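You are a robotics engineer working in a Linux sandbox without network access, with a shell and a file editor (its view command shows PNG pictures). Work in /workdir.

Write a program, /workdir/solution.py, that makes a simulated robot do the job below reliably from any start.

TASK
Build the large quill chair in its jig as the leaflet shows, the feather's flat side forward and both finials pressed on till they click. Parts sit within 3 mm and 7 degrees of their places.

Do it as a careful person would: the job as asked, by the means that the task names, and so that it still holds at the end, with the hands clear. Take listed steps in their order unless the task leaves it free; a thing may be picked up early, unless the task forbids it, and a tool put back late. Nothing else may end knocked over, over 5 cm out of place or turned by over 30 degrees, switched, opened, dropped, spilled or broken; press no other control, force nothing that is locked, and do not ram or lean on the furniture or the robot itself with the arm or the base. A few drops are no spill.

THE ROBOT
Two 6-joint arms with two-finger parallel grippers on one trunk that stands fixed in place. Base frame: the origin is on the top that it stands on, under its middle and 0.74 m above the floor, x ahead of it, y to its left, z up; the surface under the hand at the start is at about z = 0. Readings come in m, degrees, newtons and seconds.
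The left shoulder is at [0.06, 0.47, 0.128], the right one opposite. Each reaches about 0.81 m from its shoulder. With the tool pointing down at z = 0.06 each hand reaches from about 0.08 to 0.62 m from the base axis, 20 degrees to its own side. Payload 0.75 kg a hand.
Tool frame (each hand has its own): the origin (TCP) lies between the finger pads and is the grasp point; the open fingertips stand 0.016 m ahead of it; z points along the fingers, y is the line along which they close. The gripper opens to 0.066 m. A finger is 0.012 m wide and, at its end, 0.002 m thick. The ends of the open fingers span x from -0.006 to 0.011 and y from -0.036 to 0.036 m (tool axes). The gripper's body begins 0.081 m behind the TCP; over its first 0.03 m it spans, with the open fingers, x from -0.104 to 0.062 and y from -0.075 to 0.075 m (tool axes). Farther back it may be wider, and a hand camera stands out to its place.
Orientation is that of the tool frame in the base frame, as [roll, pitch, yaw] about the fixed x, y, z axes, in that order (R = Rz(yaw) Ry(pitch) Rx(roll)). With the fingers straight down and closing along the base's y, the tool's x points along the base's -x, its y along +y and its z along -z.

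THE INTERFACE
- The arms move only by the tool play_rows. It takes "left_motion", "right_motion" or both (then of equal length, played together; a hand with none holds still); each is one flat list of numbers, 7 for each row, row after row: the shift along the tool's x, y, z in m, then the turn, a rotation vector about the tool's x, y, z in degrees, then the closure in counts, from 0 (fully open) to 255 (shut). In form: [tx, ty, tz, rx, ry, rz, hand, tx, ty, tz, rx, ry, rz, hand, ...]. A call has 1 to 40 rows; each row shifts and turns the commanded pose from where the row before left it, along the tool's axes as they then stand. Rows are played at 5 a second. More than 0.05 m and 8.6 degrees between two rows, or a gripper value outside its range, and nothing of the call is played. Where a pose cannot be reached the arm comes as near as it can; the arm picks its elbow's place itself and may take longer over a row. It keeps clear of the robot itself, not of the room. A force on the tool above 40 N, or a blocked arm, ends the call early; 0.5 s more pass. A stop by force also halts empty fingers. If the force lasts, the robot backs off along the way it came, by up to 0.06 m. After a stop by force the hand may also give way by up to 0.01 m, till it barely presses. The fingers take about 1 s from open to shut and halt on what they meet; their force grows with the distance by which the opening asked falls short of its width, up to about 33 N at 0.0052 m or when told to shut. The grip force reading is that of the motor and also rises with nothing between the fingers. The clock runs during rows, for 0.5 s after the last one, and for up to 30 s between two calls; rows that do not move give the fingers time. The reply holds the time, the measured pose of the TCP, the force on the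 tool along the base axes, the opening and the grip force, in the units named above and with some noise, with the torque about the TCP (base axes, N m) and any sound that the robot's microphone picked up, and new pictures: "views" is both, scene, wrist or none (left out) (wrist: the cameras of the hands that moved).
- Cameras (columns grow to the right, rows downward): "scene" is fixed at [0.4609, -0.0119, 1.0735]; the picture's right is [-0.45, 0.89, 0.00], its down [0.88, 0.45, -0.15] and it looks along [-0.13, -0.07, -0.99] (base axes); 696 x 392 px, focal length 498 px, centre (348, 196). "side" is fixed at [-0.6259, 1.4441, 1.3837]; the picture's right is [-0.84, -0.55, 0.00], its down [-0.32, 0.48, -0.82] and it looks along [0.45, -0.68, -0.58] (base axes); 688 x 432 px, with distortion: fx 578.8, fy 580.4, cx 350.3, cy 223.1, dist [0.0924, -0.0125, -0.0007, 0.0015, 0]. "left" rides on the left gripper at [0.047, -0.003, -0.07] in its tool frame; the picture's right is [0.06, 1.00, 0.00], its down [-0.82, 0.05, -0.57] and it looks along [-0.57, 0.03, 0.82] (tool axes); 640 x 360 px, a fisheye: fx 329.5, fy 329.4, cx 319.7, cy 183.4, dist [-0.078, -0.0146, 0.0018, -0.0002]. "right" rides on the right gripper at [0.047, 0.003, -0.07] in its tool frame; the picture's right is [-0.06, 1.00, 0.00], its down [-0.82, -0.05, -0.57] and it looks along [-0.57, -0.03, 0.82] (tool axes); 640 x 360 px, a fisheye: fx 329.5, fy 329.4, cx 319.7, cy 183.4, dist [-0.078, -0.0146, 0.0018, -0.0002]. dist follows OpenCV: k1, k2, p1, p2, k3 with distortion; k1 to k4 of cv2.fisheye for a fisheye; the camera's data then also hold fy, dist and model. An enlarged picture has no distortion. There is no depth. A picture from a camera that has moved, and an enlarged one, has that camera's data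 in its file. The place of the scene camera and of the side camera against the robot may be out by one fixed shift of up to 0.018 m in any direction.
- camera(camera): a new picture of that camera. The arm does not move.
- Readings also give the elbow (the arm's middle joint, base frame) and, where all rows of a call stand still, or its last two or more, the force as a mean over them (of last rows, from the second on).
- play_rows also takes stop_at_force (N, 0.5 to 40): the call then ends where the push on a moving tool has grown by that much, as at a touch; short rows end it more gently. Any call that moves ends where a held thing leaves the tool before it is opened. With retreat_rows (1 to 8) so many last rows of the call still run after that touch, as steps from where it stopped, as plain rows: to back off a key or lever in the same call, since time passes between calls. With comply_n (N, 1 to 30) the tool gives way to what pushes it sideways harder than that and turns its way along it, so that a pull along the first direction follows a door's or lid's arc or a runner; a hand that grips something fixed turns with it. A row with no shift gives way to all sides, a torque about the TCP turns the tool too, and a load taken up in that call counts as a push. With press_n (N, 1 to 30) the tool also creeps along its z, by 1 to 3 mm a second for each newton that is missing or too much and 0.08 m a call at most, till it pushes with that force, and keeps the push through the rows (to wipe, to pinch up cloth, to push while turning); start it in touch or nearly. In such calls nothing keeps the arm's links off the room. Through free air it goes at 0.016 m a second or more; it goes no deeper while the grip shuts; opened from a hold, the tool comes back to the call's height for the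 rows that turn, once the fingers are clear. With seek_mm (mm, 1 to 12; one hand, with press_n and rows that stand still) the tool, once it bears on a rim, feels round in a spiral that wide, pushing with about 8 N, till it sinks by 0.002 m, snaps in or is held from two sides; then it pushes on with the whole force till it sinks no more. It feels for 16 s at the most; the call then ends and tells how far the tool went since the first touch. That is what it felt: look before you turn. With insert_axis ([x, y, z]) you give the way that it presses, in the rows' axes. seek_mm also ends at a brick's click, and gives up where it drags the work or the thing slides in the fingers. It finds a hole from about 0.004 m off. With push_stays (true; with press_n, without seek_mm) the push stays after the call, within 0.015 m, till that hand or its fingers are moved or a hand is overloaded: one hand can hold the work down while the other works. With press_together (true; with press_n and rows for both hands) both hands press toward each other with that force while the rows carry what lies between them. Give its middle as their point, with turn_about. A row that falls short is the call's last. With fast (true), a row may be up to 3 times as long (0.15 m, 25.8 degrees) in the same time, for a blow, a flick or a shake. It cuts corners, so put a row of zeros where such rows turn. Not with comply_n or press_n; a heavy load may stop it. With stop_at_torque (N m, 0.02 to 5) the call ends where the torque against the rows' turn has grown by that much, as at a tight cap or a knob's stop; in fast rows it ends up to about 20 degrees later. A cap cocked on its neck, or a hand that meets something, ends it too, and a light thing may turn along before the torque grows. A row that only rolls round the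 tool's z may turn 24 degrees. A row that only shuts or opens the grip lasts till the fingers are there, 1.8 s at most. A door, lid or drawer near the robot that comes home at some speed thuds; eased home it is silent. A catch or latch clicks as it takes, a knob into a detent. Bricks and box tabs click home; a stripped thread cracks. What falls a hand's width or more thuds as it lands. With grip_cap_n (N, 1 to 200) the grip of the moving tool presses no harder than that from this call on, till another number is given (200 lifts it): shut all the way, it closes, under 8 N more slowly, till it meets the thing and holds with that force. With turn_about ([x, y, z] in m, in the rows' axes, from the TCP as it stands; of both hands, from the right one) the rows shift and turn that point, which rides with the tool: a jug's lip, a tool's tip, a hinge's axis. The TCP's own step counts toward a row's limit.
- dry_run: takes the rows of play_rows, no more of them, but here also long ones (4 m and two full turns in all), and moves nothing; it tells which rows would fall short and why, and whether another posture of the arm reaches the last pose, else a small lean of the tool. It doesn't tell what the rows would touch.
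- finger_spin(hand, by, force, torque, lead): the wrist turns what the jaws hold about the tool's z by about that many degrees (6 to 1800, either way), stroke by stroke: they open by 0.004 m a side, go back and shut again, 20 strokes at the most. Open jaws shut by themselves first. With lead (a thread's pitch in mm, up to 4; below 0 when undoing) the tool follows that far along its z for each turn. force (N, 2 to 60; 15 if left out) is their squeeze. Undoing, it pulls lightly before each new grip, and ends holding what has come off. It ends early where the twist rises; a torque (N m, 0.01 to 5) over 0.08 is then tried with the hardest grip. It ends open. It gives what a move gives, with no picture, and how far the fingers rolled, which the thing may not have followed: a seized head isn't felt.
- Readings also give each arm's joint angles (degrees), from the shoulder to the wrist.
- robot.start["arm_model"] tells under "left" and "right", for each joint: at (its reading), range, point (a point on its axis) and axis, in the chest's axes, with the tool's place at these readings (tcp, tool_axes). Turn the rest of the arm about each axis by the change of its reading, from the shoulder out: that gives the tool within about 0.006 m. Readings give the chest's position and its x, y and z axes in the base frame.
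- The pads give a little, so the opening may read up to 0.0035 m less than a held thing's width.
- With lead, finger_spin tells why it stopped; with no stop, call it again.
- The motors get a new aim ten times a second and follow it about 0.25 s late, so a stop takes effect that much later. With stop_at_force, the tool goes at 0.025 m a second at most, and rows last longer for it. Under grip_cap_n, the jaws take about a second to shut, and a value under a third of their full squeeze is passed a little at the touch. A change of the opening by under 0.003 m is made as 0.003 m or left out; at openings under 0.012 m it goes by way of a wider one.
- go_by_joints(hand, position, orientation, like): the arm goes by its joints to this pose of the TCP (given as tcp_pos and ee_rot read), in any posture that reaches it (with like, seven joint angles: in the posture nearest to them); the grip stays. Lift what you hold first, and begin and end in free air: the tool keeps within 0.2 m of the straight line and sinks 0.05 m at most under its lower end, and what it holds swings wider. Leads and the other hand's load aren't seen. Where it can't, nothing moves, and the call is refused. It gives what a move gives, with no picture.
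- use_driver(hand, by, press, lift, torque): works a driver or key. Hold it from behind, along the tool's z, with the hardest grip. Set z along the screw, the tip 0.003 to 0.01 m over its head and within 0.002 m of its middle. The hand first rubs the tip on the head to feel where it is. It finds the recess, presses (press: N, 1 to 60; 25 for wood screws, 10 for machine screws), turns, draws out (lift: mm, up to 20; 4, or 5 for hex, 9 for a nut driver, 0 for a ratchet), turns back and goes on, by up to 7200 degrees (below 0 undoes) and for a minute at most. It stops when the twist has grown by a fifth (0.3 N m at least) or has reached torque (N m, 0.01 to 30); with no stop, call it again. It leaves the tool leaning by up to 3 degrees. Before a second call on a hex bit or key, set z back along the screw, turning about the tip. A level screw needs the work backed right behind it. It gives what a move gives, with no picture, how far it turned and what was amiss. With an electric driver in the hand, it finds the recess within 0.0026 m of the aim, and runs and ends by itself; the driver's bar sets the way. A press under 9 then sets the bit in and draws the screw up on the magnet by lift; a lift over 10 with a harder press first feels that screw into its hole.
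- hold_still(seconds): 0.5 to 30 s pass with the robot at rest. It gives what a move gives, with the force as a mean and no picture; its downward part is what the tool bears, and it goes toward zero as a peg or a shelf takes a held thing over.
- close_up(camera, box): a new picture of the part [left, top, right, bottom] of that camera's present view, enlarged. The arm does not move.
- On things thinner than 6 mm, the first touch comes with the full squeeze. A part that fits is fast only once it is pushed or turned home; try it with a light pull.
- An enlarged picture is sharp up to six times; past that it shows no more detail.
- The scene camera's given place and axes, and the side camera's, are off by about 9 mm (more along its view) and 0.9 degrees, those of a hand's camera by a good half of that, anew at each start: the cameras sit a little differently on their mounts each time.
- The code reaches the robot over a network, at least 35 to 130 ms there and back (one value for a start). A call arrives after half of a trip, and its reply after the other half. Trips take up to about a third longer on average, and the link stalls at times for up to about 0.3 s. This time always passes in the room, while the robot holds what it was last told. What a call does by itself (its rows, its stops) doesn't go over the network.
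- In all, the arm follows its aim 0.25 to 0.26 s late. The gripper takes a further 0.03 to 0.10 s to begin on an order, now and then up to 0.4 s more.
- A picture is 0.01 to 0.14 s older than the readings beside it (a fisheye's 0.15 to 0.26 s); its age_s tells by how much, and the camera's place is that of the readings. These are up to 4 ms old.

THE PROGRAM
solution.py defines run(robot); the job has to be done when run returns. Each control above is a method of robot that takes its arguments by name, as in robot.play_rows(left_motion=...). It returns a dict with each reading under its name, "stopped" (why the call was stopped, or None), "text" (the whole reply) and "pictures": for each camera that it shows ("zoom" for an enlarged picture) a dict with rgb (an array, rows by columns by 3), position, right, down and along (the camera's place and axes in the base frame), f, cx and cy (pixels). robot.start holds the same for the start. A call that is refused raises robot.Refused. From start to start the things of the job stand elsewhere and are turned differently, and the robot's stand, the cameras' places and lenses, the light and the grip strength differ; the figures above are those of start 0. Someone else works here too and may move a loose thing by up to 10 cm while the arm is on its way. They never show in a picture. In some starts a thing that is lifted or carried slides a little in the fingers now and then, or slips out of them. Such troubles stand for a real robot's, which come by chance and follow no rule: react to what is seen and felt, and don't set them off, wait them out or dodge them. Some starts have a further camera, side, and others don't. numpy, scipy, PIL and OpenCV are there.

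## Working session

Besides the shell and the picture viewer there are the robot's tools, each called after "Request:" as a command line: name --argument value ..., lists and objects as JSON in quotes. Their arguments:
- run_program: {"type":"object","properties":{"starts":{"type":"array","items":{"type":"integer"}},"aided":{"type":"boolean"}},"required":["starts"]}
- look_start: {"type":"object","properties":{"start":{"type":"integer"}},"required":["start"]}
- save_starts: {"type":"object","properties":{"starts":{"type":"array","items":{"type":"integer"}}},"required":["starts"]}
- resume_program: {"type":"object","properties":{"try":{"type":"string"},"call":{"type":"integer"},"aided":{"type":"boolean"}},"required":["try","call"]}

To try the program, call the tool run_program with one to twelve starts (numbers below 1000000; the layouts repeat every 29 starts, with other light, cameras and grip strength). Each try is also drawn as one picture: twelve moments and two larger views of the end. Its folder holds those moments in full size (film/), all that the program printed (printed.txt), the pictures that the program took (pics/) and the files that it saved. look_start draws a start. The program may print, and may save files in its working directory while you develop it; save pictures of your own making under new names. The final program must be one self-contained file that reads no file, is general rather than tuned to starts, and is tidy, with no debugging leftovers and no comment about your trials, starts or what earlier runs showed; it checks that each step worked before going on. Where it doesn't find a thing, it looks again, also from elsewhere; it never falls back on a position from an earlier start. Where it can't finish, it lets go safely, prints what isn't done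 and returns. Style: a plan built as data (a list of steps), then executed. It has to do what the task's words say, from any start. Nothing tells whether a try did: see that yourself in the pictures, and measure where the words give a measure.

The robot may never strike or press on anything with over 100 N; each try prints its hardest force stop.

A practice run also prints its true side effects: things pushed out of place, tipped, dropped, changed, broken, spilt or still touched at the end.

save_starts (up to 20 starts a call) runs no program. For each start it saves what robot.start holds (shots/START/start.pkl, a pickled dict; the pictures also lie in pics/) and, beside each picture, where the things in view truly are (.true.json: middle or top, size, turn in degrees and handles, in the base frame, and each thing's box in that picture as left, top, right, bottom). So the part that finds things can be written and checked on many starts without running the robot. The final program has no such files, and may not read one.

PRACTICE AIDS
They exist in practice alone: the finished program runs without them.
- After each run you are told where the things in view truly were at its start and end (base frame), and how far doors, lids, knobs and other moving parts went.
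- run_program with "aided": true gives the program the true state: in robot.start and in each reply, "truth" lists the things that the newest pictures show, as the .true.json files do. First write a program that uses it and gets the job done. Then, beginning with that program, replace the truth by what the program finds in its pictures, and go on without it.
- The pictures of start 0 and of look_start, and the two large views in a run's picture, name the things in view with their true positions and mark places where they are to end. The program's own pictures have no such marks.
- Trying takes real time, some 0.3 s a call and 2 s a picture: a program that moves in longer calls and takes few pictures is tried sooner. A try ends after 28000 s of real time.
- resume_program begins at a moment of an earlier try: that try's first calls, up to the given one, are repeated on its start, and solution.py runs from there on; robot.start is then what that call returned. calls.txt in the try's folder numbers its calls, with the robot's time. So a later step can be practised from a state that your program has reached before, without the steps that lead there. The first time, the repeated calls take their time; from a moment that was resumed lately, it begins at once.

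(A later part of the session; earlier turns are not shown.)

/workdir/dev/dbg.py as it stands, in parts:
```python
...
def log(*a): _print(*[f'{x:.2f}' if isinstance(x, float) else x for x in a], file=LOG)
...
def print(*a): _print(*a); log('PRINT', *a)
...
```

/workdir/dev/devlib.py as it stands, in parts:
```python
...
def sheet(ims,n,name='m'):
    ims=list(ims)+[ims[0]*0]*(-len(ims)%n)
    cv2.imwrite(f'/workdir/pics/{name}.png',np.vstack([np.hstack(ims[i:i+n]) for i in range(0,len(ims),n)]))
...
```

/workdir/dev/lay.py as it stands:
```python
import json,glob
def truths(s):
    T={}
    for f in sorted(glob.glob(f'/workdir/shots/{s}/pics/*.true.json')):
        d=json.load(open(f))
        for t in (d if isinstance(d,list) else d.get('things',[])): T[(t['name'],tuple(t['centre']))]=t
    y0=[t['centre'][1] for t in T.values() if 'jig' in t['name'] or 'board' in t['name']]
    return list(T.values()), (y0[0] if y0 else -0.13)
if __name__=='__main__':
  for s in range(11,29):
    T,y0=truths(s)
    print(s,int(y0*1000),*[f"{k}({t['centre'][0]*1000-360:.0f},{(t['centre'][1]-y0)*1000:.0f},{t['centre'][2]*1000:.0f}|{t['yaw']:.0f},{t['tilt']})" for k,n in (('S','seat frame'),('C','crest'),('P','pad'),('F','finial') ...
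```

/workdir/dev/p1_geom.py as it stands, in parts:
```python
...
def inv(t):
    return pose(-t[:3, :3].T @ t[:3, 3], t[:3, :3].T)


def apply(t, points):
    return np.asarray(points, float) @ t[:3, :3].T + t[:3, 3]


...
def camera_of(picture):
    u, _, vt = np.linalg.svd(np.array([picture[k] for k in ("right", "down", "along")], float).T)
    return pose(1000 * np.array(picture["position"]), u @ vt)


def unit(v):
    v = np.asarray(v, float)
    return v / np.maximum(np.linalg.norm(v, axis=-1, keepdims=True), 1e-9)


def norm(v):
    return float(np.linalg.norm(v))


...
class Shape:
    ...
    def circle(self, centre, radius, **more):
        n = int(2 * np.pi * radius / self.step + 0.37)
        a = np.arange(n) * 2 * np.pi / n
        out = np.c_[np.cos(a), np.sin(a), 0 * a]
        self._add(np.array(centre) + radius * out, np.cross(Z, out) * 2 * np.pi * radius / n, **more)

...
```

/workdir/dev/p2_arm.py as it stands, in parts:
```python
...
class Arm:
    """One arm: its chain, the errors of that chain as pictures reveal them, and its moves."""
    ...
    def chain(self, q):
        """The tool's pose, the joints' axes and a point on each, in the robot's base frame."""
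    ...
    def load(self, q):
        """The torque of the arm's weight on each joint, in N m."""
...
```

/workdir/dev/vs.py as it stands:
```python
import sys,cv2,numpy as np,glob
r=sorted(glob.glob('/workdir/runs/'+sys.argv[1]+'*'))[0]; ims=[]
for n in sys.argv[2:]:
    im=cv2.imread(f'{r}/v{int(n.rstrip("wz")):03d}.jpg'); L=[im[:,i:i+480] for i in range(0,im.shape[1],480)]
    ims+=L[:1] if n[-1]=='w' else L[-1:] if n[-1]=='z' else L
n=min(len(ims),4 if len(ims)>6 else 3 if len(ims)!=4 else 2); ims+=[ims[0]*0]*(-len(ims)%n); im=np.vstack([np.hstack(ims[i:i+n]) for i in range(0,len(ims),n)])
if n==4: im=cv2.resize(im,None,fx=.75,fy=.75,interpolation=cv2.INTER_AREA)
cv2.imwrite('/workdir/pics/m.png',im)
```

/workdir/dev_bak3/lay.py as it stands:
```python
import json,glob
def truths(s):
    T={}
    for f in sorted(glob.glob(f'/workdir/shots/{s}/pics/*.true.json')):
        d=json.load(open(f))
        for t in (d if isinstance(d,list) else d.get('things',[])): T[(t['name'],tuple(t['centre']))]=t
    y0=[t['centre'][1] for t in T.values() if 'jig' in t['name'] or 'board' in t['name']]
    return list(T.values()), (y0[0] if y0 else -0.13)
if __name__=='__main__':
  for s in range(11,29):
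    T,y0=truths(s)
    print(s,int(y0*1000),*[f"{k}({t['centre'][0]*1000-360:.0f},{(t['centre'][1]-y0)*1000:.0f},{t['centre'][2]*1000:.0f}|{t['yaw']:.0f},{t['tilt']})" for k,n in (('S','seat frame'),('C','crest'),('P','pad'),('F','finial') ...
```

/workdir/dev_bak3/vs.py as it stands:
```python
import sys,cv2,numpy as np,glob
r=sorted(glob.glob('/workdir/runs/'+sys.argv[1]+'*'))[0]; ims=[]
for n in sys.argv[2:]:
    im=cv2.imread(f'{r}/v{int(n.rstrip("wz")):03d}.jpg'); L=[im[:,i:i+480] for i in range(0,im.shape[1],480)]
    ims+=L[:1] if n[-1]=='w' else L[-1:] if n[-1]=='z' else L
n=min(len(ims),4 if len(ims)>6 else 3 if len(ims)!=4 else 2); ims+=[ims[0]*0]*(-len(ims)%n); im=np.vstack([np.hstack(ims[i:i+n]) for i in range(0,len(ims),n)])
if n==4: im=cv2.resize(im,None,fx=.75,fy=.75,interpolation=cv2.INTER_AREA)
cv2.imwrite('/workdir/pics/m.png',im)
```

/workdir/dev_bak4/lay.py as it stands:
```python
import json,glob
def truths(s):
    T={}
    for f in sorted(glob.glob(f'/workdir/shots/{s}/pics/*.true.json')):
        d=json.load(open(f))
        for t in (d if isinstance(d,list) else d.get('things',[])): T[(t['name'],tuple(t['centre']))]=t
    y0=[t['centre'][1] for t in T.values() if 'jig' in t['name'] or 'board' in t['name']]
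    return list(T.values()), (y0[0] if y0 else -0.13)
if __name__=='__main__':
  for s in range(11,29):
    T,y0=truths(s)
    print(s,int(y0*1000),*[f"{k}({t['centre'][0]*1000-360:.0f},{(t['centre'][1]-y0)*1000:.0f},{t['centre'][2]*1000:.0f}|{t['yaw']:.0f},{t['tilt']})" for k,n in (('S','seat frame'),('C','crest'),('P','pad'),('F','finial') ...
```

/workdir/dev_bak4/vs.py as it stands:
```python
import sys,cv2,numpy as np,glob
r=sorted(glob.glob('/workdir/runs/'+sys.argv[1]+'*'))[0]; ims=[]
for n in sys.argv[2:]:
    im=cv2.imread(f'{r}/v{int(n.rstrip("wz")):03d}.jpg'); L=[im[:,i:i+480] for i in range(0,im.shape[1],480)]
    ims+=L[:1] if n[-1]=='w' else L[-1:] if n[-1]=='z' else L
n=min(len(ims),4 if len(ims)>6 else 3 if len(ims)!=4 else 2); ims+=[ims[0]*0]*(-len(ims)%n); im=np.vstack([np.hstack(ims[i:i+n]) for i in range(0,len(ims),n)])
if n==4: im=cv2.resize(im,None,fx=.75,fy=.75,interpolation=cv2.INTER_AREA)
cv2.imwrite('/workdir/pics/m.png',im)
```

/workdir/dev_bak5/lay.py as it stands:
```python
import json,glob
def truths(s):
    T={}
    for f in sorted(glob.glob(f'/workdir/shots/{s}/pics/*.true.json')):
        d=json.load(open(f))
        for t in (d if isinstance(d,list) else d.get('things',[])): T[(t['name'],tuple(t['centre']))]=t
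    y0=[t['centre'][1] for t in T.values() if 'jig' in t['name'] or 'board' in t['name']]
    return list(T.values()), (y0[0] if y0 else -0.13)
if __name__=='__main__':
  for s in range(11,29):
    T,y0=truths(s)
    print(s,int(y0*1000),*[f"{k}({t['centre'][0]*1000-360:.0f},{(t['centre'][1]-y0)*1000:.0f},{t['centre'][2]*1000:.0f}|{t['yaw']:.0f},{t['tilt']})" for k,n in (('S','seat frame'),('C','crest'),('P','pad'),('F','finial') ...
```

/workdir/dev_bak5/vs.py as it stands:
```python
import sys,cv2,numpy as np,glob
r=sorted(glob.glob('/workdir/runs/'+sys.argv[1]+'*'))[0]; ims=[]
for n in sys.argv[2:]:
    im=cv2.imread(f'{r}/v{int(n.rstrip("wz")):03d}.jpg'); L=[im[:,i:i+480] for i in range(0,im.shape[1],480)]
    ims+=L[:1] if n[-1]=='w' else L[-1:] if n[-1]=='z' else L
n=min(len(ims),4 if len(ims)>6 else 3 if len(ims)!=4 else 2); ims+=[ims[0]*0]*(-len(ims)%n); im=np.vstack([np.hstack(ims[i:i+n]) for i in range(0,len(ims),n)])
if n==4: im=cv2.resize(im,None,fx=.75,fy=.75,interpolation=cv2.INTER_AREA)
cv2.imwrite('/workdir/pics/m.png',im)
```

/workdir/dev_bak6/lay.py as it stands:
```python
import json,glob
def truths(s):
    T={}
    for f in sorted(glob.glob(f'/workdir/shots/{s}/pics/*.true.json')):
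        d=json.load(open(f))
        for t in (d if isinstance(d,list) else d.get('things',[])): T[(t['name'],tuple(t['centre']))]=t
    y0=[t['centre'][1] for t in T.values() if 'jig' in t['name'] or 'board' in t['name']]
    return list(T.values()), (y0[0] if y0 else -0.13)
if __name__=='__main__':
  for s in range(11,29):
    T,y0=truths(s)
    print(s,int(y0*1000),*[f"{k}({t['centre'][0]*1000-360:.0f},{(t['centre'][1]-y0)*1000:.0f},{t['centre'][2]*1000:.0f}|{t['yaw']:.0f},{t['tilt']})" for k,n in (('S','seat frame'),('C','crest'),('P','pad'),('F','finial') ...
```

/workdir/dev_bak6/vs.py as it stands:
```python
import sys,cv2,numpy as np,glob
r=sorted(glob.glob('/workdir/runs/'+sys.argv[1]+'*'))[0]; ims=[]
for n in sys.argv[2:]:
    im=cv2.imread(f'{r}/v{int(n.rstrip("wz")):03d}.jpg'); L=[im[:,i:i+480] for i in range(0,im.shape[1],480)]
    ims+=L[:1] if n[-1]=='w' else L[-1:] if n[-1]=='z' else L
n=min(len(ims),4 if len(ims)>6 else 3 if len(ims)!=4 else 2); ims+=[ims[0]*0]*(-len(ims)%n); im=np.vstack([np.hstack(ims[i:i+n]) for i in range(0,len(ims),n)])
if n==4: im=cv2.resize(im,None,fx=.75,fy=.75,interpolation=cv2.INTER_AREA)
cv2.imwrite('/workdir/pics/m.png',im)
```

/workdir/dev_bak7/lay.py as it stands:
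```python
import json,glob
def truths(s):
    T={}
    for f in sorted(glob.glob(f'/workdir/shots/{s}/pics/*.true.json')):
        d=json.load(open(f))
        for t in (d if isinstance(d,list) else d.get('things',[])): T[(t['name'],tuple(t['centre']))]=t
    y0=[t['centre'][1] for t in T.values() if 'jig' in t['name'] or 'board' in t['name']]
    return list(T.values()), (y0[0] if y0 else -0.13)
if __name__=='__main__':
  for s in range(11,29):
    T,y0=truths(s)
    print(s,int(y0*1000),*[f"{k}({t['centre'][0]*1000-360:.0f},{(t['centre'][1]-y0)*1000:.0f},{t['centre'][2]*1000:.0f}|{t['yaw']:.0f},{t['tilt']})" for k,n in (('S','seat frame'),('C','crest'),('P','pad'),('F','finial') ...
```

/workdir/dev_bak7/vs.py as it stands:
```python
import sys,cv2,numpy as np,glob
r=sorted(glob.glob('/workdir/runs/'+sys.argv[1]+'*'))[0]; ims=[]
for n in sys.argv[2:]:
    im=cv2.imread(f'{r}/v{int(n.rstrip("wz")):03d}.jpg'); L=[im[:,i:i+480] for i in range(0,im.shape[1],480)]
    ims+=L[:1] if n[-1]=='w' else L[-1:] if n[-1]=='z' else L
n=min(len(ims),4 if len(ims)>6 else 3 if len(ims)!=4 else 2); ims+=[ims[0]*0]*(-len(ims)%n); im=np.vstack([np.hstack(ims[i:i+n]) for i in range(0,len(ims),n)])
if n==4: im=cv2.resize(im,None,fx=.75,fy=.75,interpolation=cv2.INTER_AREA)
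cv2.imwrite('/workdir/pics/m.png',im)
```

```bash
cd /workdir/dev; python vs.py 057_start640008 81w 83w; ls ../runs/057_start640008/film; sed -n 413,428p ../runs/057_start640008/calls.txt; sed -n 378,395p ../runs/057_start688041/log.txt | cut -c1-180
```

```text
00_0s.png
01_23s.png
02_71s.png
03_131s.png
04_188s.png
05_235s.png
06_337s.png
07_419s.png
08_583s.png
09_729s.png
10_954s.png
11_1005s.png
413 840.0 s close_up
414 856.6 s play_rows
415 858.2 s play_rows
416 864.0 s play_rows
417 864.0 s close_up
418 864.1 s close_up
419 867.1 s play_rows
420 871.3 s play_rows
421 875.5 s play_rows
422 879.9 s play_rows
423 884.7 s play_rows
424 886.2 s play_rows
425 887.2 s play_rows
426 888.6 s play_rows
427 891.6 s play_rows
428 902.6 s play_rows
   meas inspect finial 0.91/187 d [-0.1  0.  -0.   0.   0.   0. ] at [ 188.2 -297.1    6.7] ax [-11.7  56. ] yaw 106.6 v85 
 RELAY
 choose right [-4.5  0.  10.1] head 12 lean -0 q [21. 44. 62.  4. 74.  8.] -> head -90 lean 0 q [ 59.  13. 114.  -6.  51. 152.] short 0.00 cost 12.35 opening 33.20 4s
    grip 33.20 width 33.00
  look#447 r FAIL  124/281 d [ 0.3  0.1 -0.5] finial:0.0 v86
  look#449 r FAIL  124/289 d [ 0.4  0.1 -0.6] finial:0.0 v87
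   meas grab finial 0.88/205 d [-0.  -0.   0.3  0.4  0.3  0. ] at [ 188.2 -296.9    6.7] ax [-11.3  56.1] yaw 107.1 v88 
    creep  [ 2.5 -2.6 19.8] -> [-0.1  0.9  0.6] turn [-0.1 -0.1 -0. ] Fz -2
    creep  [-0.1  0.9 16.1] -> [1.2 0.9 2.7] turn [ 0.3 -0.3  0. ] Fz 2
    creep  [1.2 0.9 2.7] -> [-0.7 -0.7 -1.1] turn [-0.1  0.2  0.1] Fz -2
    grip 0 width 19.50
  look#456 r FAIL T 64/225 d [-0.3  0.1  0.1] finial:0.1 v89
  look#458 r FAIL T 108/230 d [-0.3  0.1  0.1] finial:0.1 v90
   meas grab finial 0.88/148 d [-0.1  0.2  0.3  0.4 -0.6  0. ] at [ 188.  -296.9    6.8] ax [-11.1  56.1] yaw 106.8 v91 
  look#461 r ok  321/344 d [-0.2  0.3 -0.2] 
   meas check_hold finial 0.78/40 d [ 2.  -1.3 -0.2 -0.3 -0.  -5.9] at [-113.6 -180.6   33.6] ax [57.1  0.3] yaw -47.2 v92 
    creep  [-0.8 -0.7  8.3] -> [-0.3 -0.8 -0.3] turn [-0.1  0.1  0.1] Fz -4
    creep  [-0.3 -0.8  8.7] -> [1.3 1.7 4.2] turn [ 0.7 -0.3 -0.1] Fz 1
```

View /workdir/pics/m.png

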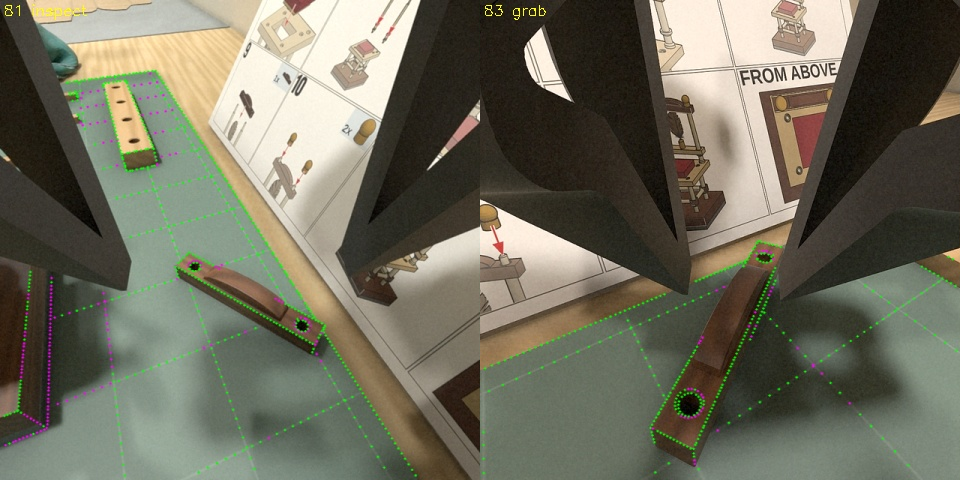

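```bash
cd /workdir/dev; cat > t20.py <<'EOF'
from devlib import *
class R: pass
ims=[]
for s in (0,11):
  r=R(); r.start=pickle.load(open(f'/workdir/shots/{s}/start.pkl','rb'))
  for cam in ('scene','side'):
    if cam not in r.start['pictures']: continue
    p=r.start['pictures'][cam]; C=camera_of(p); K=4
    im=cv2.resize((255*(np.asarray(p['rgb'])[...,::-1]/255)**0.55).astype(np.uint8),None,fx=K,fy=K,interpolation=cv2.INTER_CUBIC)
    def pr(x):
        c=apply(inv(C),x); u=c[:2]/c[2]
        if p.get('dist') is not None and cam=='side': r2=u@u; u=u*(1+p['dist'][0]*r2+p['dist'][1]*r2*r2)
        return (u*p['f']+(p['cx'],p['cy']))*K,p['f']/c[2]*K
    a=Arm(r,'left'); T,ax,pv=a.chain(a.q); d=unit(pv[2]-pv[3])
    for k in (0,50,100,150,200,250,300):
        uv,sc=pr(pv[3]+k*d); cv2.circle(im,tuple(uv.astype(int)),int(50*sc),(0,255,255),1); cv2.circle(im,tuple(uv.astype(int)),3,(0,0,255),-1)
    uv,_=pr(pv[3]+100*d); u,v=np.clip(uv.astype(int),(400,400),(im.shape[1]-400,im.shape[0]-400))
    ims.append(im[v-400:v+400,u-400:u+400])
sheet(ims[:2],2)
EOF
python t20.py; python - <<'EOF'
import re,glob,numpy as np
R=[]
for f in sorted(glob.glob('/workdir/runs/049*/log.txt')+glob.glob('/workdir/runs/05[0457]*/log.txt')):
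    st=None;prev=''
    for i,l in enumerate(open(f)):
        if l.startswith('== '): step=l.split()[1]
        if l.startswith('    creep'):
            a,b=[np.array(x.split(),float) for x in re.findall(r'\[([^\]]*)\]',l)[:2]]
            if not(prev.startswith('    grip') and np.linalg.norm(a)>19): R.append((round(np.linalg.norm(b),1),f.split('/')[-2],i,step,l.strip()[:70]))
        prev=l
R.sort(reverse=True); print(len(R),np.percentile([r[0] for r in R],[50,90,97,99]))
for r in R[:40]: print(*r)
EOF
```

```text
1609 [ 1.7    4.1    7.304 37.936]
52.9 050_start406307 603 12 creep  [40.2  9.2 42.5] -> [40.4 13.  31.5] turn [ 2.9 -3.  -1.7] Fz 0
49.7 050_start406307 656 12 creep  [31.4 19.  44.3] -> [25.8 23.7 35.3] turn [ 4.5 -2.  -0.8] Fz 1
49.6 050_start406307 617 12 creep  [27.8 20.1 47.6] -> [37.5 12.3 30. ] turn [ 3.1 -2.3 -1.9] Fz -
46.7 050_start406307 655 12 creep  [20.  34.2 49.5] -> [31.4 19.  28.8] turn [ 2.3 -1.8 -0.6] Fz -
46.0 050_start406307 693 12 creep  [13.4 34.1 49.4] -> [25.1 23.2 30.8] turn [ 2.6 -1.7  0.6] Fz -
45.9 050_start406307 618 12 creep  [37.5 12.3 45.5] -> [29.8 18.3 29.7] turn [ 4.  -2.  -1.1] Fz 1
45.8 050_start406307 694 12 creep  [25.1 23.2 46.3] -> [19.4 25.8 32.5] turn [ 3.9 -1.6  0.7] Fz 2
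44.8 050_start406307 604 12 creep  [40.4 13.  40.5] -> [32.2 15.6 27. ] turn [ 3.4 -1.9 -1.7] Fz 2
44.4 050_start406307 657 12 creep  [25.8 23.7 35.3] -> [20.3 25.6 30.1] turn [ 4.4 -1.4 -0.2] Fz 2
42.6 057_start640008 353 11 creep  [25.9 14.  25.5] -> [30.3 21.4 21. ] turn [-1.6 -1.3  3.4] Fz 1
41.7 050_start406307 695 12 creep  [19.4 25.8 32.5] -> [16.2 26.8 27.6] turn [ 3.8 -1.4  0.7] Fz 2
40.8 050_start406307 658 12 creep  [20.3 25.6 30.1] -> [19.  24.7 26.4] turn [ 4.3 -1.6 -0.1] Fz 2
40.8 050_start406307 619 12 creep  [29.8 18.3 29.7] -> [27.  17.1 25.3] turn [ 3.8 -1.9 -1.4] Fz 1
38.9 057_start640008 352 11 creep  [17.9  7.2 28.8] -> [25.9 14.  25.5] turn [-2.1 -1.7  2.6] Fz 1
38.8 050_start406307 620 12 creep  [27.  17.1 25.3] -> [23.1 20.  23.9] turn [ 4.1 -2.  -0.8] Fz 3
38.6 050_start406307 696 12 creep  [16.2 26.8 27.6] -> [11.2 28.1 23.9] turn [ 4.  -1.1  1.2] Fz 2
38.2 050_start406307 659 12 creep  [19.  24.7 26.4] -> [14.9 26.2 23.4] turn [ 4.3 -1.1  0.3] Fz 1
34.9 050_start406307 697 12 creep  [11.2 28.1 23.9] -> [11.6 25.2 21.1] turn [ 3.7 -1.4  0.4] Fz 1
34.7 057_start640008 351 11 creep  [10.4  2.6 32.1] -> [17.9  7.2 28.8] turn [-2.1 -1.7  1.6] Fz 1
34.5 050_start406307 621 12 creep  [23.1 20.  23.9] -> [19.1 19.5 21.1] turn [ 3.8 -1.8 -0.8] Fz 2
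32.0 057_start640008 354 11 creep  [30.3 21.4 21. ] -> [24.  21.2 -1.1] turn [ 0.8 -1.1  2.3] Fz 1
25.5 050_start406307 503 12 creep  [ 0.8 16.8 27.3] -> [17.4  9.1 16.2] turn [ 3.3 -1.3 -3.8] Fz 1
24.5 050_start406307 504 12 creep  [17.4  9.1 31.7] -> [13.2 16.3 12.6] turn [ 3.6 -0.8 -2.1] Fz 1
21.6 050_start406307 505 12 creep  [13.2 16.3 12.6] -> [10.9 15.3 10.7] turn [ 3.2 -0.5 -2. ] Fz -
20.8 050_start406307 541 12 creep  [-2.1 12.4 27.3] -> [12.1 11.8 12.1] turn [ 2.9 -1.2 -2.6] Fz 2
19.9 050_start406307 558 12 creep  [11.2 10.3 21.9] -> [ 9.  12.7 12.4] turn [ 2.7 -1.1 -2. ] Fz 1
19.8 057_start640008 350 11 creep  [-9.2  6.6 18.3] -> [10.4  2.6 16.6] turn [-1.5 -1.   0.8] Fz 8
19.7 050_start406307 506 12 creep  [10.9 15.3 10.7] -> [10.1 14.   9.5] turn [ 3.1 -0.7 -1.7] Fz 2
18.4 050_start406307 542 12 creep  [12.1 11.8 27.6] -> [ 9.5 11.2 11.1] turn [ 2.1 -1.1 -1. ] Fz 3
17.4 050_start406307 507 12 creep  [10.1 14.   9.5] -> [ 8.3 12.7  8.5] turn [ 2.6 -0.5 -1.7] Fz 2
16.5 050_start406307 593 12 creep  [-1.3  8.3 26.7] -> [ 8.6  9.4 10.5] turn [ 2.1 -1.  -0.9] Fz 2
14.2 050_start406307 559 12 creep  [ 9.  12.7 21.4] -> [ 5.9 10.4  7.7] turn [ 2.1 -0.6 -0.9] Fz -
13.9 055_start502099 338 11 creep  [ 0.6 -0.5 17.9] -> [ 5.5  1.8 12.6] turn [ 1.5 -1.  -0.4] Fz 8
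13.7 050_start406307 543 12 creep  [ 9.5 11.2 11.1] -> [ 6.2 10.1  6.8] turn [ 1.9 -0.7 -1. ] Fz 2
13.0 050_start406307 594 12 creep  [ 8.6  9.4 26. ] -> [ 4.2 10.1  7. ] turn [ 1.6 -0.8 -0.2] Fz 1
12.9 055_start502099 339 11 creep  [ 5.5  1.8 12.6] -> [ 5.1 -0.8 11.8] turn [ 1.  -0.9 -0.3] Fz 6
12.2 055_start502099 340 11 creep  [ 5.1 -0.8 11.8] -> [ 5.3  1.1 10.9] turn [ 1.3 -0.6 -0.5] Fz 1
11.9 055_start502099 341 11 creep  [ 5.3  1.1 10.9] -> [ 5.  -0.2 10.8] turn [ 1.2 -0.8 -0.5] Fz 1
11.4 050_start406307 465 12 creep  [ 5.6  2.8 16.4] -> [5.4 6.7 7.5] turn [ 2.9 -0.2 -5.6] Fz 4
11.2 049_start310514 15 0 creep  [-0.4  1.6  3.2] -> [ 0.4 -1.3 11.1] turn [-0.8 -0.4  0.1] Fz 1
```

View /workdir/pics/m.png

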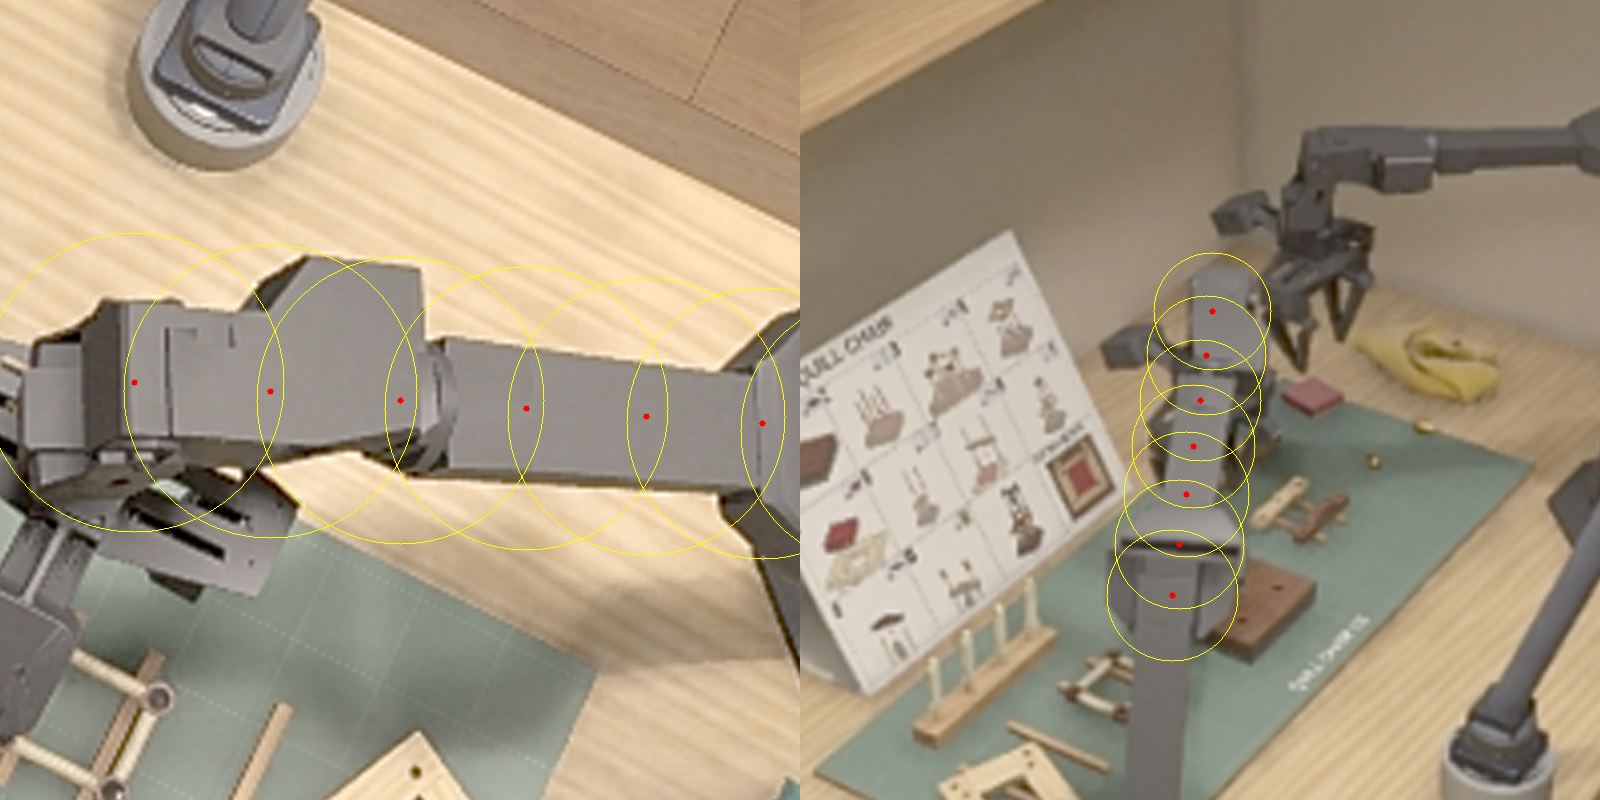

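```bash
cd /workdir/dev; sed -n 331,350p ../runs/055_start502099/log.txt | cut -c1-190; python - <<'EOF'
import re,glob,numpy as np
R=[]
for f in sorted(glob.glob('/workdir/runs/04[4789]*/log.txt')+glob.glob('/workdir/runs/05[0457]*/log.txt')):
    if '050_start406307' in f: continue
    prev='';ctx=''
    for i,l in enumerate(open(f)):
        if l.startswith('== '): step=l.split()[1]
        if l.startswith('    creep'):
            a,b=[np.array(x.split(),float) for x in re.findall(r'\[([^\]]*)\]',l)[:2]]
            if not(prev.startswith('    grip') and np.linalg.norm(a)>19): R.append((round(np.linalg.norm(b),1),f.split('/')[-2],i,step,ctx,l.strip()[6:]))
        elif 'look#' not in l: ctx=' '.join(l.split()[:2])
        prev=l
R.sort(reverse=True)
for r in R[:45]: print(*r)
EOF
grep -h -A6 "^== 11" ../runs/0{47,49,50,55,57}*/log.txt | grep -E "choose|RELAY" | cut -c1-170
```

```text
  look#398 r ok  1009/1184 d [-0.2 -0.1 -0.4] 
   meas inspect crest 0.85/329 d [-0.2  0.4 -0.4 -0.1  1.1 -0.1] at [112.8 -25.8   9.7] ax [-0.  -0.2] yaw 68.2 v77 
   meas inspect crest 0.84/339 d [-0.  0. -0.  0.  0.  0.] at [112.8 -25.8   9.7] ax [ 0.  -0.2] yaw 68.2 v78 
 choose right [ 0.   0.8 11.4] head -22 lean 10 q [44. 44. 61. -9. 71. 66.] -> head -270 lean 10 q [ 48.  24.  56.   7.  92. -44.] short 0.00 cost 4.40 opening 26 1s
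    grip 26 width 26.00
  look#402 r ok  231/256 d [-0.1  0.3  0.3] 
   meas grab crest 0.90/595 d [ 0.2 -0.5  0.3 -0.3 -1.3  0. ] at [113.3 -25.8  10. ] ax [-0.7 -1.2] yaw 68.2 v79 
    creep  [-5.9  3.4 18. ] -> [ 0.6 -0.5  2.4] turn [0.  0.  0.1] Fz -2
    creep  [ 0.6 -0.5 17.9] -> [ 5.5  1.8 12.6] turn [ 1.5 -1.  -0.4] Fz 8
    creep  [ 5.5  1.8 12.6] -> [ 5.1 -0.8 11.8] turn [ 1.  -0.9 -0.3] Fz 6
    creep  [ 5.1 -0.8 11.8] -> [ 5.3  1.1 10.9] turn [ 1.3 -0.6 -0.5] Fz 12
    creep  [ 5.3  1.1 10.9] -> [ 5.  -0.2 10.8] turn [ 1.2 -0.8 -0.5] Fz 11
    grip 0 width 8.70
  look#411 r ok T 135/142 d [-0.5  0.1  0.2] 
   meas grab crest 0.92/369 d [-0.6 -0.1  0.2 -0.1 -0.1  0.1] at [114.3 -23.6  10.2] ax [-1.5 -2.7] yaw 67.5 v80 
    creep  [ 0.9  0.8 12.5] -> [2.5 1.  2.2] turn [ 0.3 -0.1  0.3] Fz -10
  look#416 r ok  911/1064 d [-0.1 -0.1 -1. ] 
   meas check_hold crest 0.91/384 d [ 0.  -0.2 -0.5 -0.3  0.   0.2] at [  9.3   1.6 245.7] ax [-0.1 -0.7] yaw -179.4 v81 
    creep  [ 2.6  0.8 10.4] -> [ 1.4  1.8 -3.2] turn [-0.1 -0.1  0. ] Fz -3
    creep  [ 1.4  1.8 -3.2] -> [ 0.   0.5 -0.8] turn [ 0.1 -0.2 -0.2] Fz 5
42.6 057_start640008 353 11 meas grab  [25.9 14.  25.5] -> [30.3 21.4 21. ] turn [-1.6 -1.3  3.4] Fz 18
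38.9 057_start640008 352 11 meas grab  [17.9  7.2 28.8] -> [25.9 14.  25.5] turn [-2.1 -1.7  2.6] Fz 18
34.7 057_start640008 351 11 meas grab  [10.4  2.6 32.1] -> [17.9  7.2 28.8] turn [-2.1 -1.7  1.6] Fz 15
32.0 057_start640008 354 11 meas grab  [30.3 21.4 21. ] -> [24.  21.2 -1.1] turn [ 0.8 -1.1  2.3] Fz 14
21.9 047_start182797 383 13 grip 14  [-2.5 -3.2 22.4] -> [ 0.8 -5.2 21.3] turn [-2.7 -0.9  0.2] Fz 15
21.4 047_start182797 384 13 grip 14  [ 0.8 -5.2 21.3] -> [ 1.7 -4.1 20.9] turn [-2.8 -0.8  0.2] Fz 23
20.4 047_start182797 385 13 grip 14  [ 1.7 -4.1 20.9] -> [ 2.4 -3.5 20. ] turn [-2.9 -0.4  0.6] Fz 22
20.2 047_start182797 386 13 grip 14  [ 2.4 -3.5 20. ] -> [ 3.3 -2.1 19.8] turn [-2.8 -0.8  0.3] Fz 26
19.8 057_start640008 350 11 meas grab  [-9.2  6.6 18.3] -> [10.4  2.6 16.6] turn [-1.5 -1.   0.8] Fz 8
17.5 047_start182797 437 13 grip 14  [-1.6 -2.1 19.2] -> [-1.5 -4.4 16.9] turn [-2.4 -0.3  0.3] Fz 11
16.5 047_start182797 438 13 grip 14  [-1.5 -4.4 16.9] -> [-1.5 -5.6 15.5] turn [-2.2 -0.6 -0. ] Fz 19
15.5 047_start182797 439 13 grip 14  [-1.5 -5.6 15.5] -> [-0.3 -4.7 14.8] turn [-2.4 -0.4  0.1] Fz 20
14.4 047_start182797 440 13 grip 14  [-0.3 -4.7 14.8] -> [ 0.4 -3.9 13.9] turn [-2.1 -0.8  0.2] Fz 21
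13.9 055_start502099 338 11 meas grab  [ 0.6 -0.5 17.9] -> [ 5.5  1.8 12.6] turn [ 1.5 -1.  -0.4] Fz 8
12.9 055_start502099 339 11 meas grab  [ 5.5  1.8 12.6] -> [ 5.1 -0.8 11.8] turn [ 1.  -0.9 -0.3] Fz 6
12.2 055_start502099 340 11 meas grab  [ 5.1 -0.8 11.8] -> [ 5.3  1.1 10.9] turn [ 1.3 -0.6 -0.5] Fz 12
11.9 055_start502099 341 11 meas grab  [ 5.3  1.1 10.9] -> [ 5.  -0.2 10.8] turn [ 1.2 -0.8 -0.5] Fz 11
11.2 049_start310514 15 0 meas check_hold  [-0.4  1.6  3.2] -> [ 0.4 -1.3 11.1] turn [-0.8 -0.4  0.1] Fz 1
10.9 049_start310514 27 0 meas check_hold  [1.7 0.5 1. ] -> [ 0.8 -1.2 10.8] turn [-0.5 -0.   0.2] Fz -1
9.2 047_start118953 282 9 meas check_hold  [-0.6  0.4 15.7] -> [-0.6  0.7  9.2] turn [ 0.9 -0.6 -0. ] Fz 4
9.0 049_start310514 12 0 meas grab  [-0.4  1.4  1.7] -> [ 0.9  2.  -8.7] turn [0.6 0.3 0.2] Fz -6
8.6 049_start310514 25 0 meas check_hold  [ 1.4 -2.4  9.1] -> [ 0.6 -1.1  8.5] turn [-0.6 -0.3 -0.1] Fz 2
7.8 049_start310514 485 12 steady left  [ 9.4 -1.8 12.9] -> [ 7.5 -2.  -0.1] turn [-0.1 -0.1 -0.8] Fz 2
7.6 044_start87015 15 0 meas check_hold  [-0.3 -0.5 12.1] -> [ 0.9  1.2 -7.4] turn [0.5 0.2 0.2] Fz -0
7.4 055_start597891 283 9 meas check_hold  [ 0.5 -3.9 15.3] -> [1.  0.5 7.3] turn [ 0.6 -0.5 -0.3] Fz 0
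7.2 044_start29009 137 4 meas check_hold  [ 0.8 -1.2 15.9] -> [ 0.8 -1.9  6.9] turn [-0.9 -0.4 -0.2] Fz -0
7.1 044_start87015 16 0 meas check_hold  [ 0.9  1.2 -7.4] -> [ 0.3  1.7 -6.9] turn [0.5 0.3 0.1] Fz -2
7.1 044_start29009 298 9 meas check_hold  [-0.1  0.8 15.7] -> [ 0.7 -0.5  7. ] turn [ 0.5 -0.7 -0.2] Fz -2
7.0 057_start700048 312 9 meas check_hold  [ 0.8 -0.5 15.7] -> [ 1.1 -0.7  6.9] turn [ 0.6 -0.7 -0.2] Fz 0
7.0 055_start565960 327 11 meas grab  [2.1 0.2 6.6] -> [ 0.9  1.4 -6.8] turn [-0.4  0.4 -0.1] Fz 8
7.0 049_start310514 169 5 meas grab  [ 1.7 -0.4  9.8] -> [-0.1  1.2 -6.9] turn [0.8 0.2 0.3] Fz -1
7.0 044_start29009 125 4 meas check_hold  [-0.8 -0.1 -2.6] -> [-1.4  0.6 -6.8] turn [ 0.8  0.3 -0.2] Fz -1
6.9 055_start597891 279 9 meas check_hold  [-0.5 -0.5 15.8] -> [-0.8  0.6  6.8] turn [ 0.6 -0.6 -0.1] Fz 4
6.9 044_start87015 25 0 meas check_hold  [-1.   1.   5.4] -> [ 0.2 -0.8  6.9] turn [-0.4 -0.   0. ] Fz 2
6.7 049_start342446 365 11 meas check_hold  [  0.9  -2.3 -15. ] -> [ 0.9  2.  -6.3] turn [-0.2  0.4  0.2] Fz 4
6.7 044_start29009 122 4 meas check_hold  [ -0.3   0.6 -13.5] -> [-0.6 -0.3 -6.7] turn [ 0.6  0.2 -0.1] Fz -1
6.6 055_start534029 337 9 meas check_hold  [-0.8 -1.1 15.7] -> [-0.2 -0.2  6.6] turn [ 0.7 -0.4  0.2] Fz 3
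6.6 055_start534029 239 6 meas check_hold  [-0.7  1.4 -4.8] -> [-1.3  1.2 -6.4] turn [ 0.8  0.4 -0. ] Fz -5
6.5 044_start87015 266 9 meas check_hold  [ 0.5 -0.4  6.7] -> [ 0.  -0.7  6.5] turn [ 0.6 -0.5 -0.3] Fz 2
6.4 055_start502099 266 9 meas check_hold  [ 0.5 -0.2  6.4] -> [1.1 1.5 6.1] turn [ 0.6 -0.7  0.1] Fz 7
6.4 050_start470168 73 2 meas check_hold  [ 0.3 -1.4 -8.9] -> [ 0.2  2.1 -6. ] turn [ 0.6  0.2 -0.1] Fz -3
6.4 047_start214728 273 9 meas check_hold  [ 0.2 -0.3 15.9] -> [0.  0.4 6.4] turn [ 0.6 -0.4 -0.1] Fz 2
6.4 044_start29009 296 9 meas check_hold  [-0.6  0.4 15.8] -> [-0.5  0.6  6.4] turn [ 0.7 -0.6  0.1] Fz 0
6.4 044_start29009 141 4 meas check_hold  [-2.3  0.5 15.7] -> [ 1.1 -1.8  6. ] turn [-0.9 -0.4  0.1] Fz 1
6.3 044_start58013 160 5 meas check_hold  [ 0.1 -0.8  7.9] -> [-0.1  0.5 -6.3] turn [ 0.5  0.4 -0.1] Fz -1
 choose right [-0.  -2.2 10.9] head -68 lean -30 q [39. 40. 74. 34. 60. 91.] -> head -90 lean -30 q [ 54.  26.  58.  18.  71. 142.] short 0.00 cost 7.08 opening 26 1s
 RELAY
 choose left [ 0.  14.8 11.4] head -55 lean 9 q [-48.  70.  11.  -0.  90.   6.] -> head -90 lean 10 q [-50.   4. 127. -10.  42.  46.] short 0.00 cost 10.04 opening 23 11s
 choose right [0. 0. 7.] head -270 lean 40 q [  36.   16.  119.   63.   36. -106.] -> head -270 lean 40 q [ 50.  29.  58.  28.  64. -47.] short 0.00 cost 4.18 opening 26 
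 choose right [ 0.   2.2 10.9] head -97 lean -30 q [ 39.  35.  83.  30.  44. 115.] -> head -90 lean -30 q [ 51.  30.  53.  20.  75. 139.] short 0.00 cost 8.00 opening 26 
 choose right [ 0.   0.8 11.4] head 80 lean 10 q [ 31.  32.  83.   8.  59. -53.] -> head 89 lean 10 q [ 47.  16.  69.   7.  88. -43.] short 0.00 cost 2.60 opening 26 1s
 choose right [0. 0. 7.] head -270 lean 40 q [  33.   16.  120.   63.   38. -109.] -> head 90 lean 40 q [ 49.  26.  63.  30.  63. -50.] short 0.00 cost 3.87 opening 26 0s
 choose right [ 0. 14.  7.] head -266 lean 40 q [  37.   19.  114.   60.   39. -105.] -> head -269 lean 40 q [ 50.  26.  63.  29.  63. -50.] short 0.00 cost 5.64 opening 
 choose right [0. 0. 7.] head -270 lean 31 q [ 41.  12. 121.  44.  33. -83.] -> head -269 lean 30 q [ 53.  28.  55.  18.  73. -39.] short 0.00 cost 3.63 opening 26 0s
 choose right [0. 0. 7.] head -270 lean 30 q [ 38.  12. 121.  44.  35. -85.] -> head 90 lean 30 q [ 51.  27.  57.  19.  72. -40.] short 0.00 cost 3.30 opening 26 0s
 choose right [ 0.   0.8 11.4] head 16 lean 10 q [29. 25. 96.  5. 49.  9.] -> head -269 lean 10 q [ 46.  14.  71.   7.  87. -46.] short 0.00 cost 3.68 opening 26 0s
 RELAY
 choose left [ 0.   0.8 11.4] head -43 lean 10 q [-42.  47.  56.   0.  68.  -0.] -> head -90 lean 10 q [-49.   8. 122.  -9.  43.  47.] short 0.00 cost 4.49 opening 26 3s
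 choose right [ 0.   0.8 11.4] head -22 lean 10 q [44. 44. 61. -9. 71. 66.] -> head -270 lean 10 q [ 48.  24.  56.   7.  92. -44.] short 0.00 cost 4.40 opening 26 1s
 RELAY
 choose right [ 0.   0.  11.5] head -33 lean 0 q [45. 69. 11.  0. 99. 79.] -> head 90 lean -0 q [ 54.  15. 111.   0.  55. -35.] short 0.00 cost 6.68 opening 23 10s
 choose right [0. 0. 7.] head -270 lean 31 q [ 38.  12. 121.  44.  35. -87.] -> head 90 lean 30 q [ 52.  27.  56.  19.  73. -41.] short 0.00 cost 3.41 opening 26 1s
 RELAY
 choose right [ 0.   0.  11.5] head 29 lean 1 q [45. 50. 48.  1. 80. 15.] -> head 90 lean -0 q [ 57.  14. 111.   0.  54. -33.] short 0.00 cost 4.73 opening 26 2s
 choose left [-0.  -2.2 10.9] head 54 lean -30 q [-39.  51.  53. -31.  76. -87.] -> head 89 lean -30 q [ -47.   18.   71.  -21.   69. -135.] short 0.00 cost 6.40 opening 
 choose left [ 0.   1.5 11.2] head -55 lean 19 q [-50.  56.  39.  -1.  65.   6.] -> head -89 lean 20 q [-53.  29.  50. -12.  85.  35.] short 0.00 cost 8.79 opening 27 10s
 choose right [0. 0. 7.] head -270 lean 41 q [  35.   15.  122.   65.   36. -109.] -> head -269 lean 40 q [ 49.  26.  63.  29.  62. -49.] short 0.00 cost 3.91 opening 26 
 choose right [0. 0. 7.] head -270 lean 41 q [  36.   13.  125.   68.   35. -110.] -> head 90 lean 40 q [ 50.  23.  67.  28.  60. -47.] short 0.00 cost 3.73 opening 26 1s
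```

```bash
cd /workdir/dev; grep -n "clearance(" p[1-7]*.py | cut -c1-160; ls /workdir/shots | tr '\n' ' '; python - <<'EOF'
from lay import *
for s in range(29):
    T,y0=truths(s)
    print(s,int(y0*1000),*[f"{k}({t['centre'][0]*1000-360:.0f},{(t['centre'][1]-y0)*1000:.0f},{t['centre'][2]*1000:.0f}|{t['yaw']:.0f})" for k,n in (('C','crest'),('P','pad'),('F','finial')) for t in T if n in t['name']])
EOF
```

```text
p5_bench.py:86:    def clearance(self, tool, width, load=None, ignore=()):
p5_bench.py:110:            room = min(self.clearance(tool, arm.width, load), arm.off_body(q) + margin)
p5_bench.py:179:            if arm.allows(q) and strain(q) < 3 and self.clearance(tool, 66) > 12:
p6_job.py:131:            room = self.clearance(tool, width, ignore=[part])
p6_job.py:134:                    room = min(room, self.clearance(backed(tool, back), min(66, width + knack[1])) - back / 15)
p6_job.py:149:                room = min(self.clearance(t, min(66, width + 8), ignore=[part]) for t in way)
p6_job.py:285:        rooms = [min(self.clearance(backed(tool, back), width) for back in (0, 12, 24, 35)) for width in widths]
p6_job.py:344:                room = min(self.clearance(t, AJAR) for t in way)
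p6_job.py:345:                if room > 8 and self.clearance(tool, AJAR, ignore=[self.done[name]]) > 3:
p6_job.py:402:                if arm.reaches(tool, lifted(tool, 20)) and self.clearance(tool, arm.width + 9) > 0:
p6_job.py:415:            if arm.reaches(place @ hold, lifted(place @ hold, 20)) and self.clearance(place @ hold, arm.width + 9) > 0:
p6_job.py:428:        if self.clearance(arm.tool(), arm.width) < 12 or arm.closure == 255:
p6_job.py:648:            if self.step.clicks and self.builder.clearance(self.tool(self.bottom), self.arm.width) < -1:
0 1 10 11 12 13 14 15 16 17 18 19 2 20 21 22 23 24 25 26 27 28 29 3 30 31 32 4 5 58 6 7 8 9 0 -80 C(-30,-170,28|-90) P(100,-368,19|165) F(-19,-298,17|-106) F(-28,-386,17|129)
1 -130 C(148,-149,20|96) P(-47,-307,19|-131) F(13,-398,17|74) F(70,-317,17|-21)
2 20 C(67,40,20|-99) P(125,-372,19|-4) F(108,-323,17|-56) F(-20,-428,7|-147)
3 -80 C(-30,-170,28|-90) P(-83,-296,19|71) F(-9,-276,17|-145) F(12,-429,7|25)
4 20 C(69,-97,20|-88) P(20,-304,19|130) F(-37,-240,17|-19) F(43,-239,17|89)
5 -130 C(125,-69,20|80) P(-75,-367,19|55) F(-33,-276,17|-71) F(51,-269,17|-67)
6 20 C(-30,-170,28|-90) P(-43,-298,19|-18) F(55,-324,17|-148) F(25,-313,17|3)
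7 20 C(126,-34,20|-56) P(93,-342,19|-96) F(-60,-371,17|89) F(189,-269,7|0)
8 20 C(94,-70,20|48) P(7,-301,19|1) F(61,-363,17|-84) F(25,-393,17|32)
9 20 C(108,-78,20|30) P(76,-328,19|-173) F(23,-376,17|142) F(-21,-370,17|133)
10 20 C(-30,-170,28|-90) P(133,-366,19|-93) F(-12,-342,17|131) F(150,-229,17|-120)
11 -130 C(81,46,20|112) P(75,-375,19|-112) F(-33,-339,17|112) F(-30,-429,7|-136)
12 20 C(62,-166,20|84) P(109,-356,19|-74) F(-89,-387,17|-166) F(67,-294,17|-113)
13 20 C(147,-69,20|93) P(-19,-394,19|-151) F(-10,-257,17|149) F(148,-264,17|173)
14 20 C(-13,-147,28|94) P(-73,-290,19|-25) F(64,-351,17|-91) F(-42,-398,17|98)
15 -130 C(101,-4,20|-55) P(-77,-374,19|76) F(-36,-248,17|-136) F(-6,-417,7|-56)
16 20 C(-30,-170,28|-90) P(71,-322,19|-15) F(159,-270,17|-134) F(-32,-445,7|119)
17 20 C(-30,-170,28|-90) P(-85,-279,19|-46) F(-56,-396,17|-66) F(27,-411,7|-152)
18 20 C(88,-47,20|75) P(-72,-285,19|-54) F(68,-281,17|-41) F(111,-354,17|-39)
19 -130 C(115,-102,20|-164) P(-90,-319,19|-15) F(59,-346,17|-5) F(78,-389,17|-117)
20 20 C(112,66,20|-43) P(-111,-230,19|-88) F(61,-387,17|-166) F(-16,-270,17|97)
21 -130 C(-30,-170,28|-90) P(104,-358,19|10) F(32,-387,17|51) F(-52,-370,17|-41)
22 -80 C(113,-26,20|158) P(-55,-350,19|8) F(144,-348,17|-86) F(-6,-258,17|108)
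23 20 C(97,-51,20|-33) P(-124,-225,19|-64) F(58,-311,17|137) F(-86,-371,17|33)
24 20 C(82,-79,20|-68) P(84,-390,19|-27) F(-9,-255,17|143) F(207,-244,7|-4)
25 20 C(-30,-170,28|-90) P(110,-352,19|-80) F(29,-392,17|-66) F(-78,-227,17|-179)
26 -130 C(146,-22,20|-94) P(-126,-228,19|104) F(42,-262,17|-175) F(-7,-305,17|-54)
27 20 C(96,-94,20|-150) P(75,-392,19|48) F(-48,-385,17|170) F(-17,-302,17|126)
28 20 C(75,-4,20|54) P(139,-365,19|-110) F(150,-249,17|-154) F(-64,-383,17|107)
```

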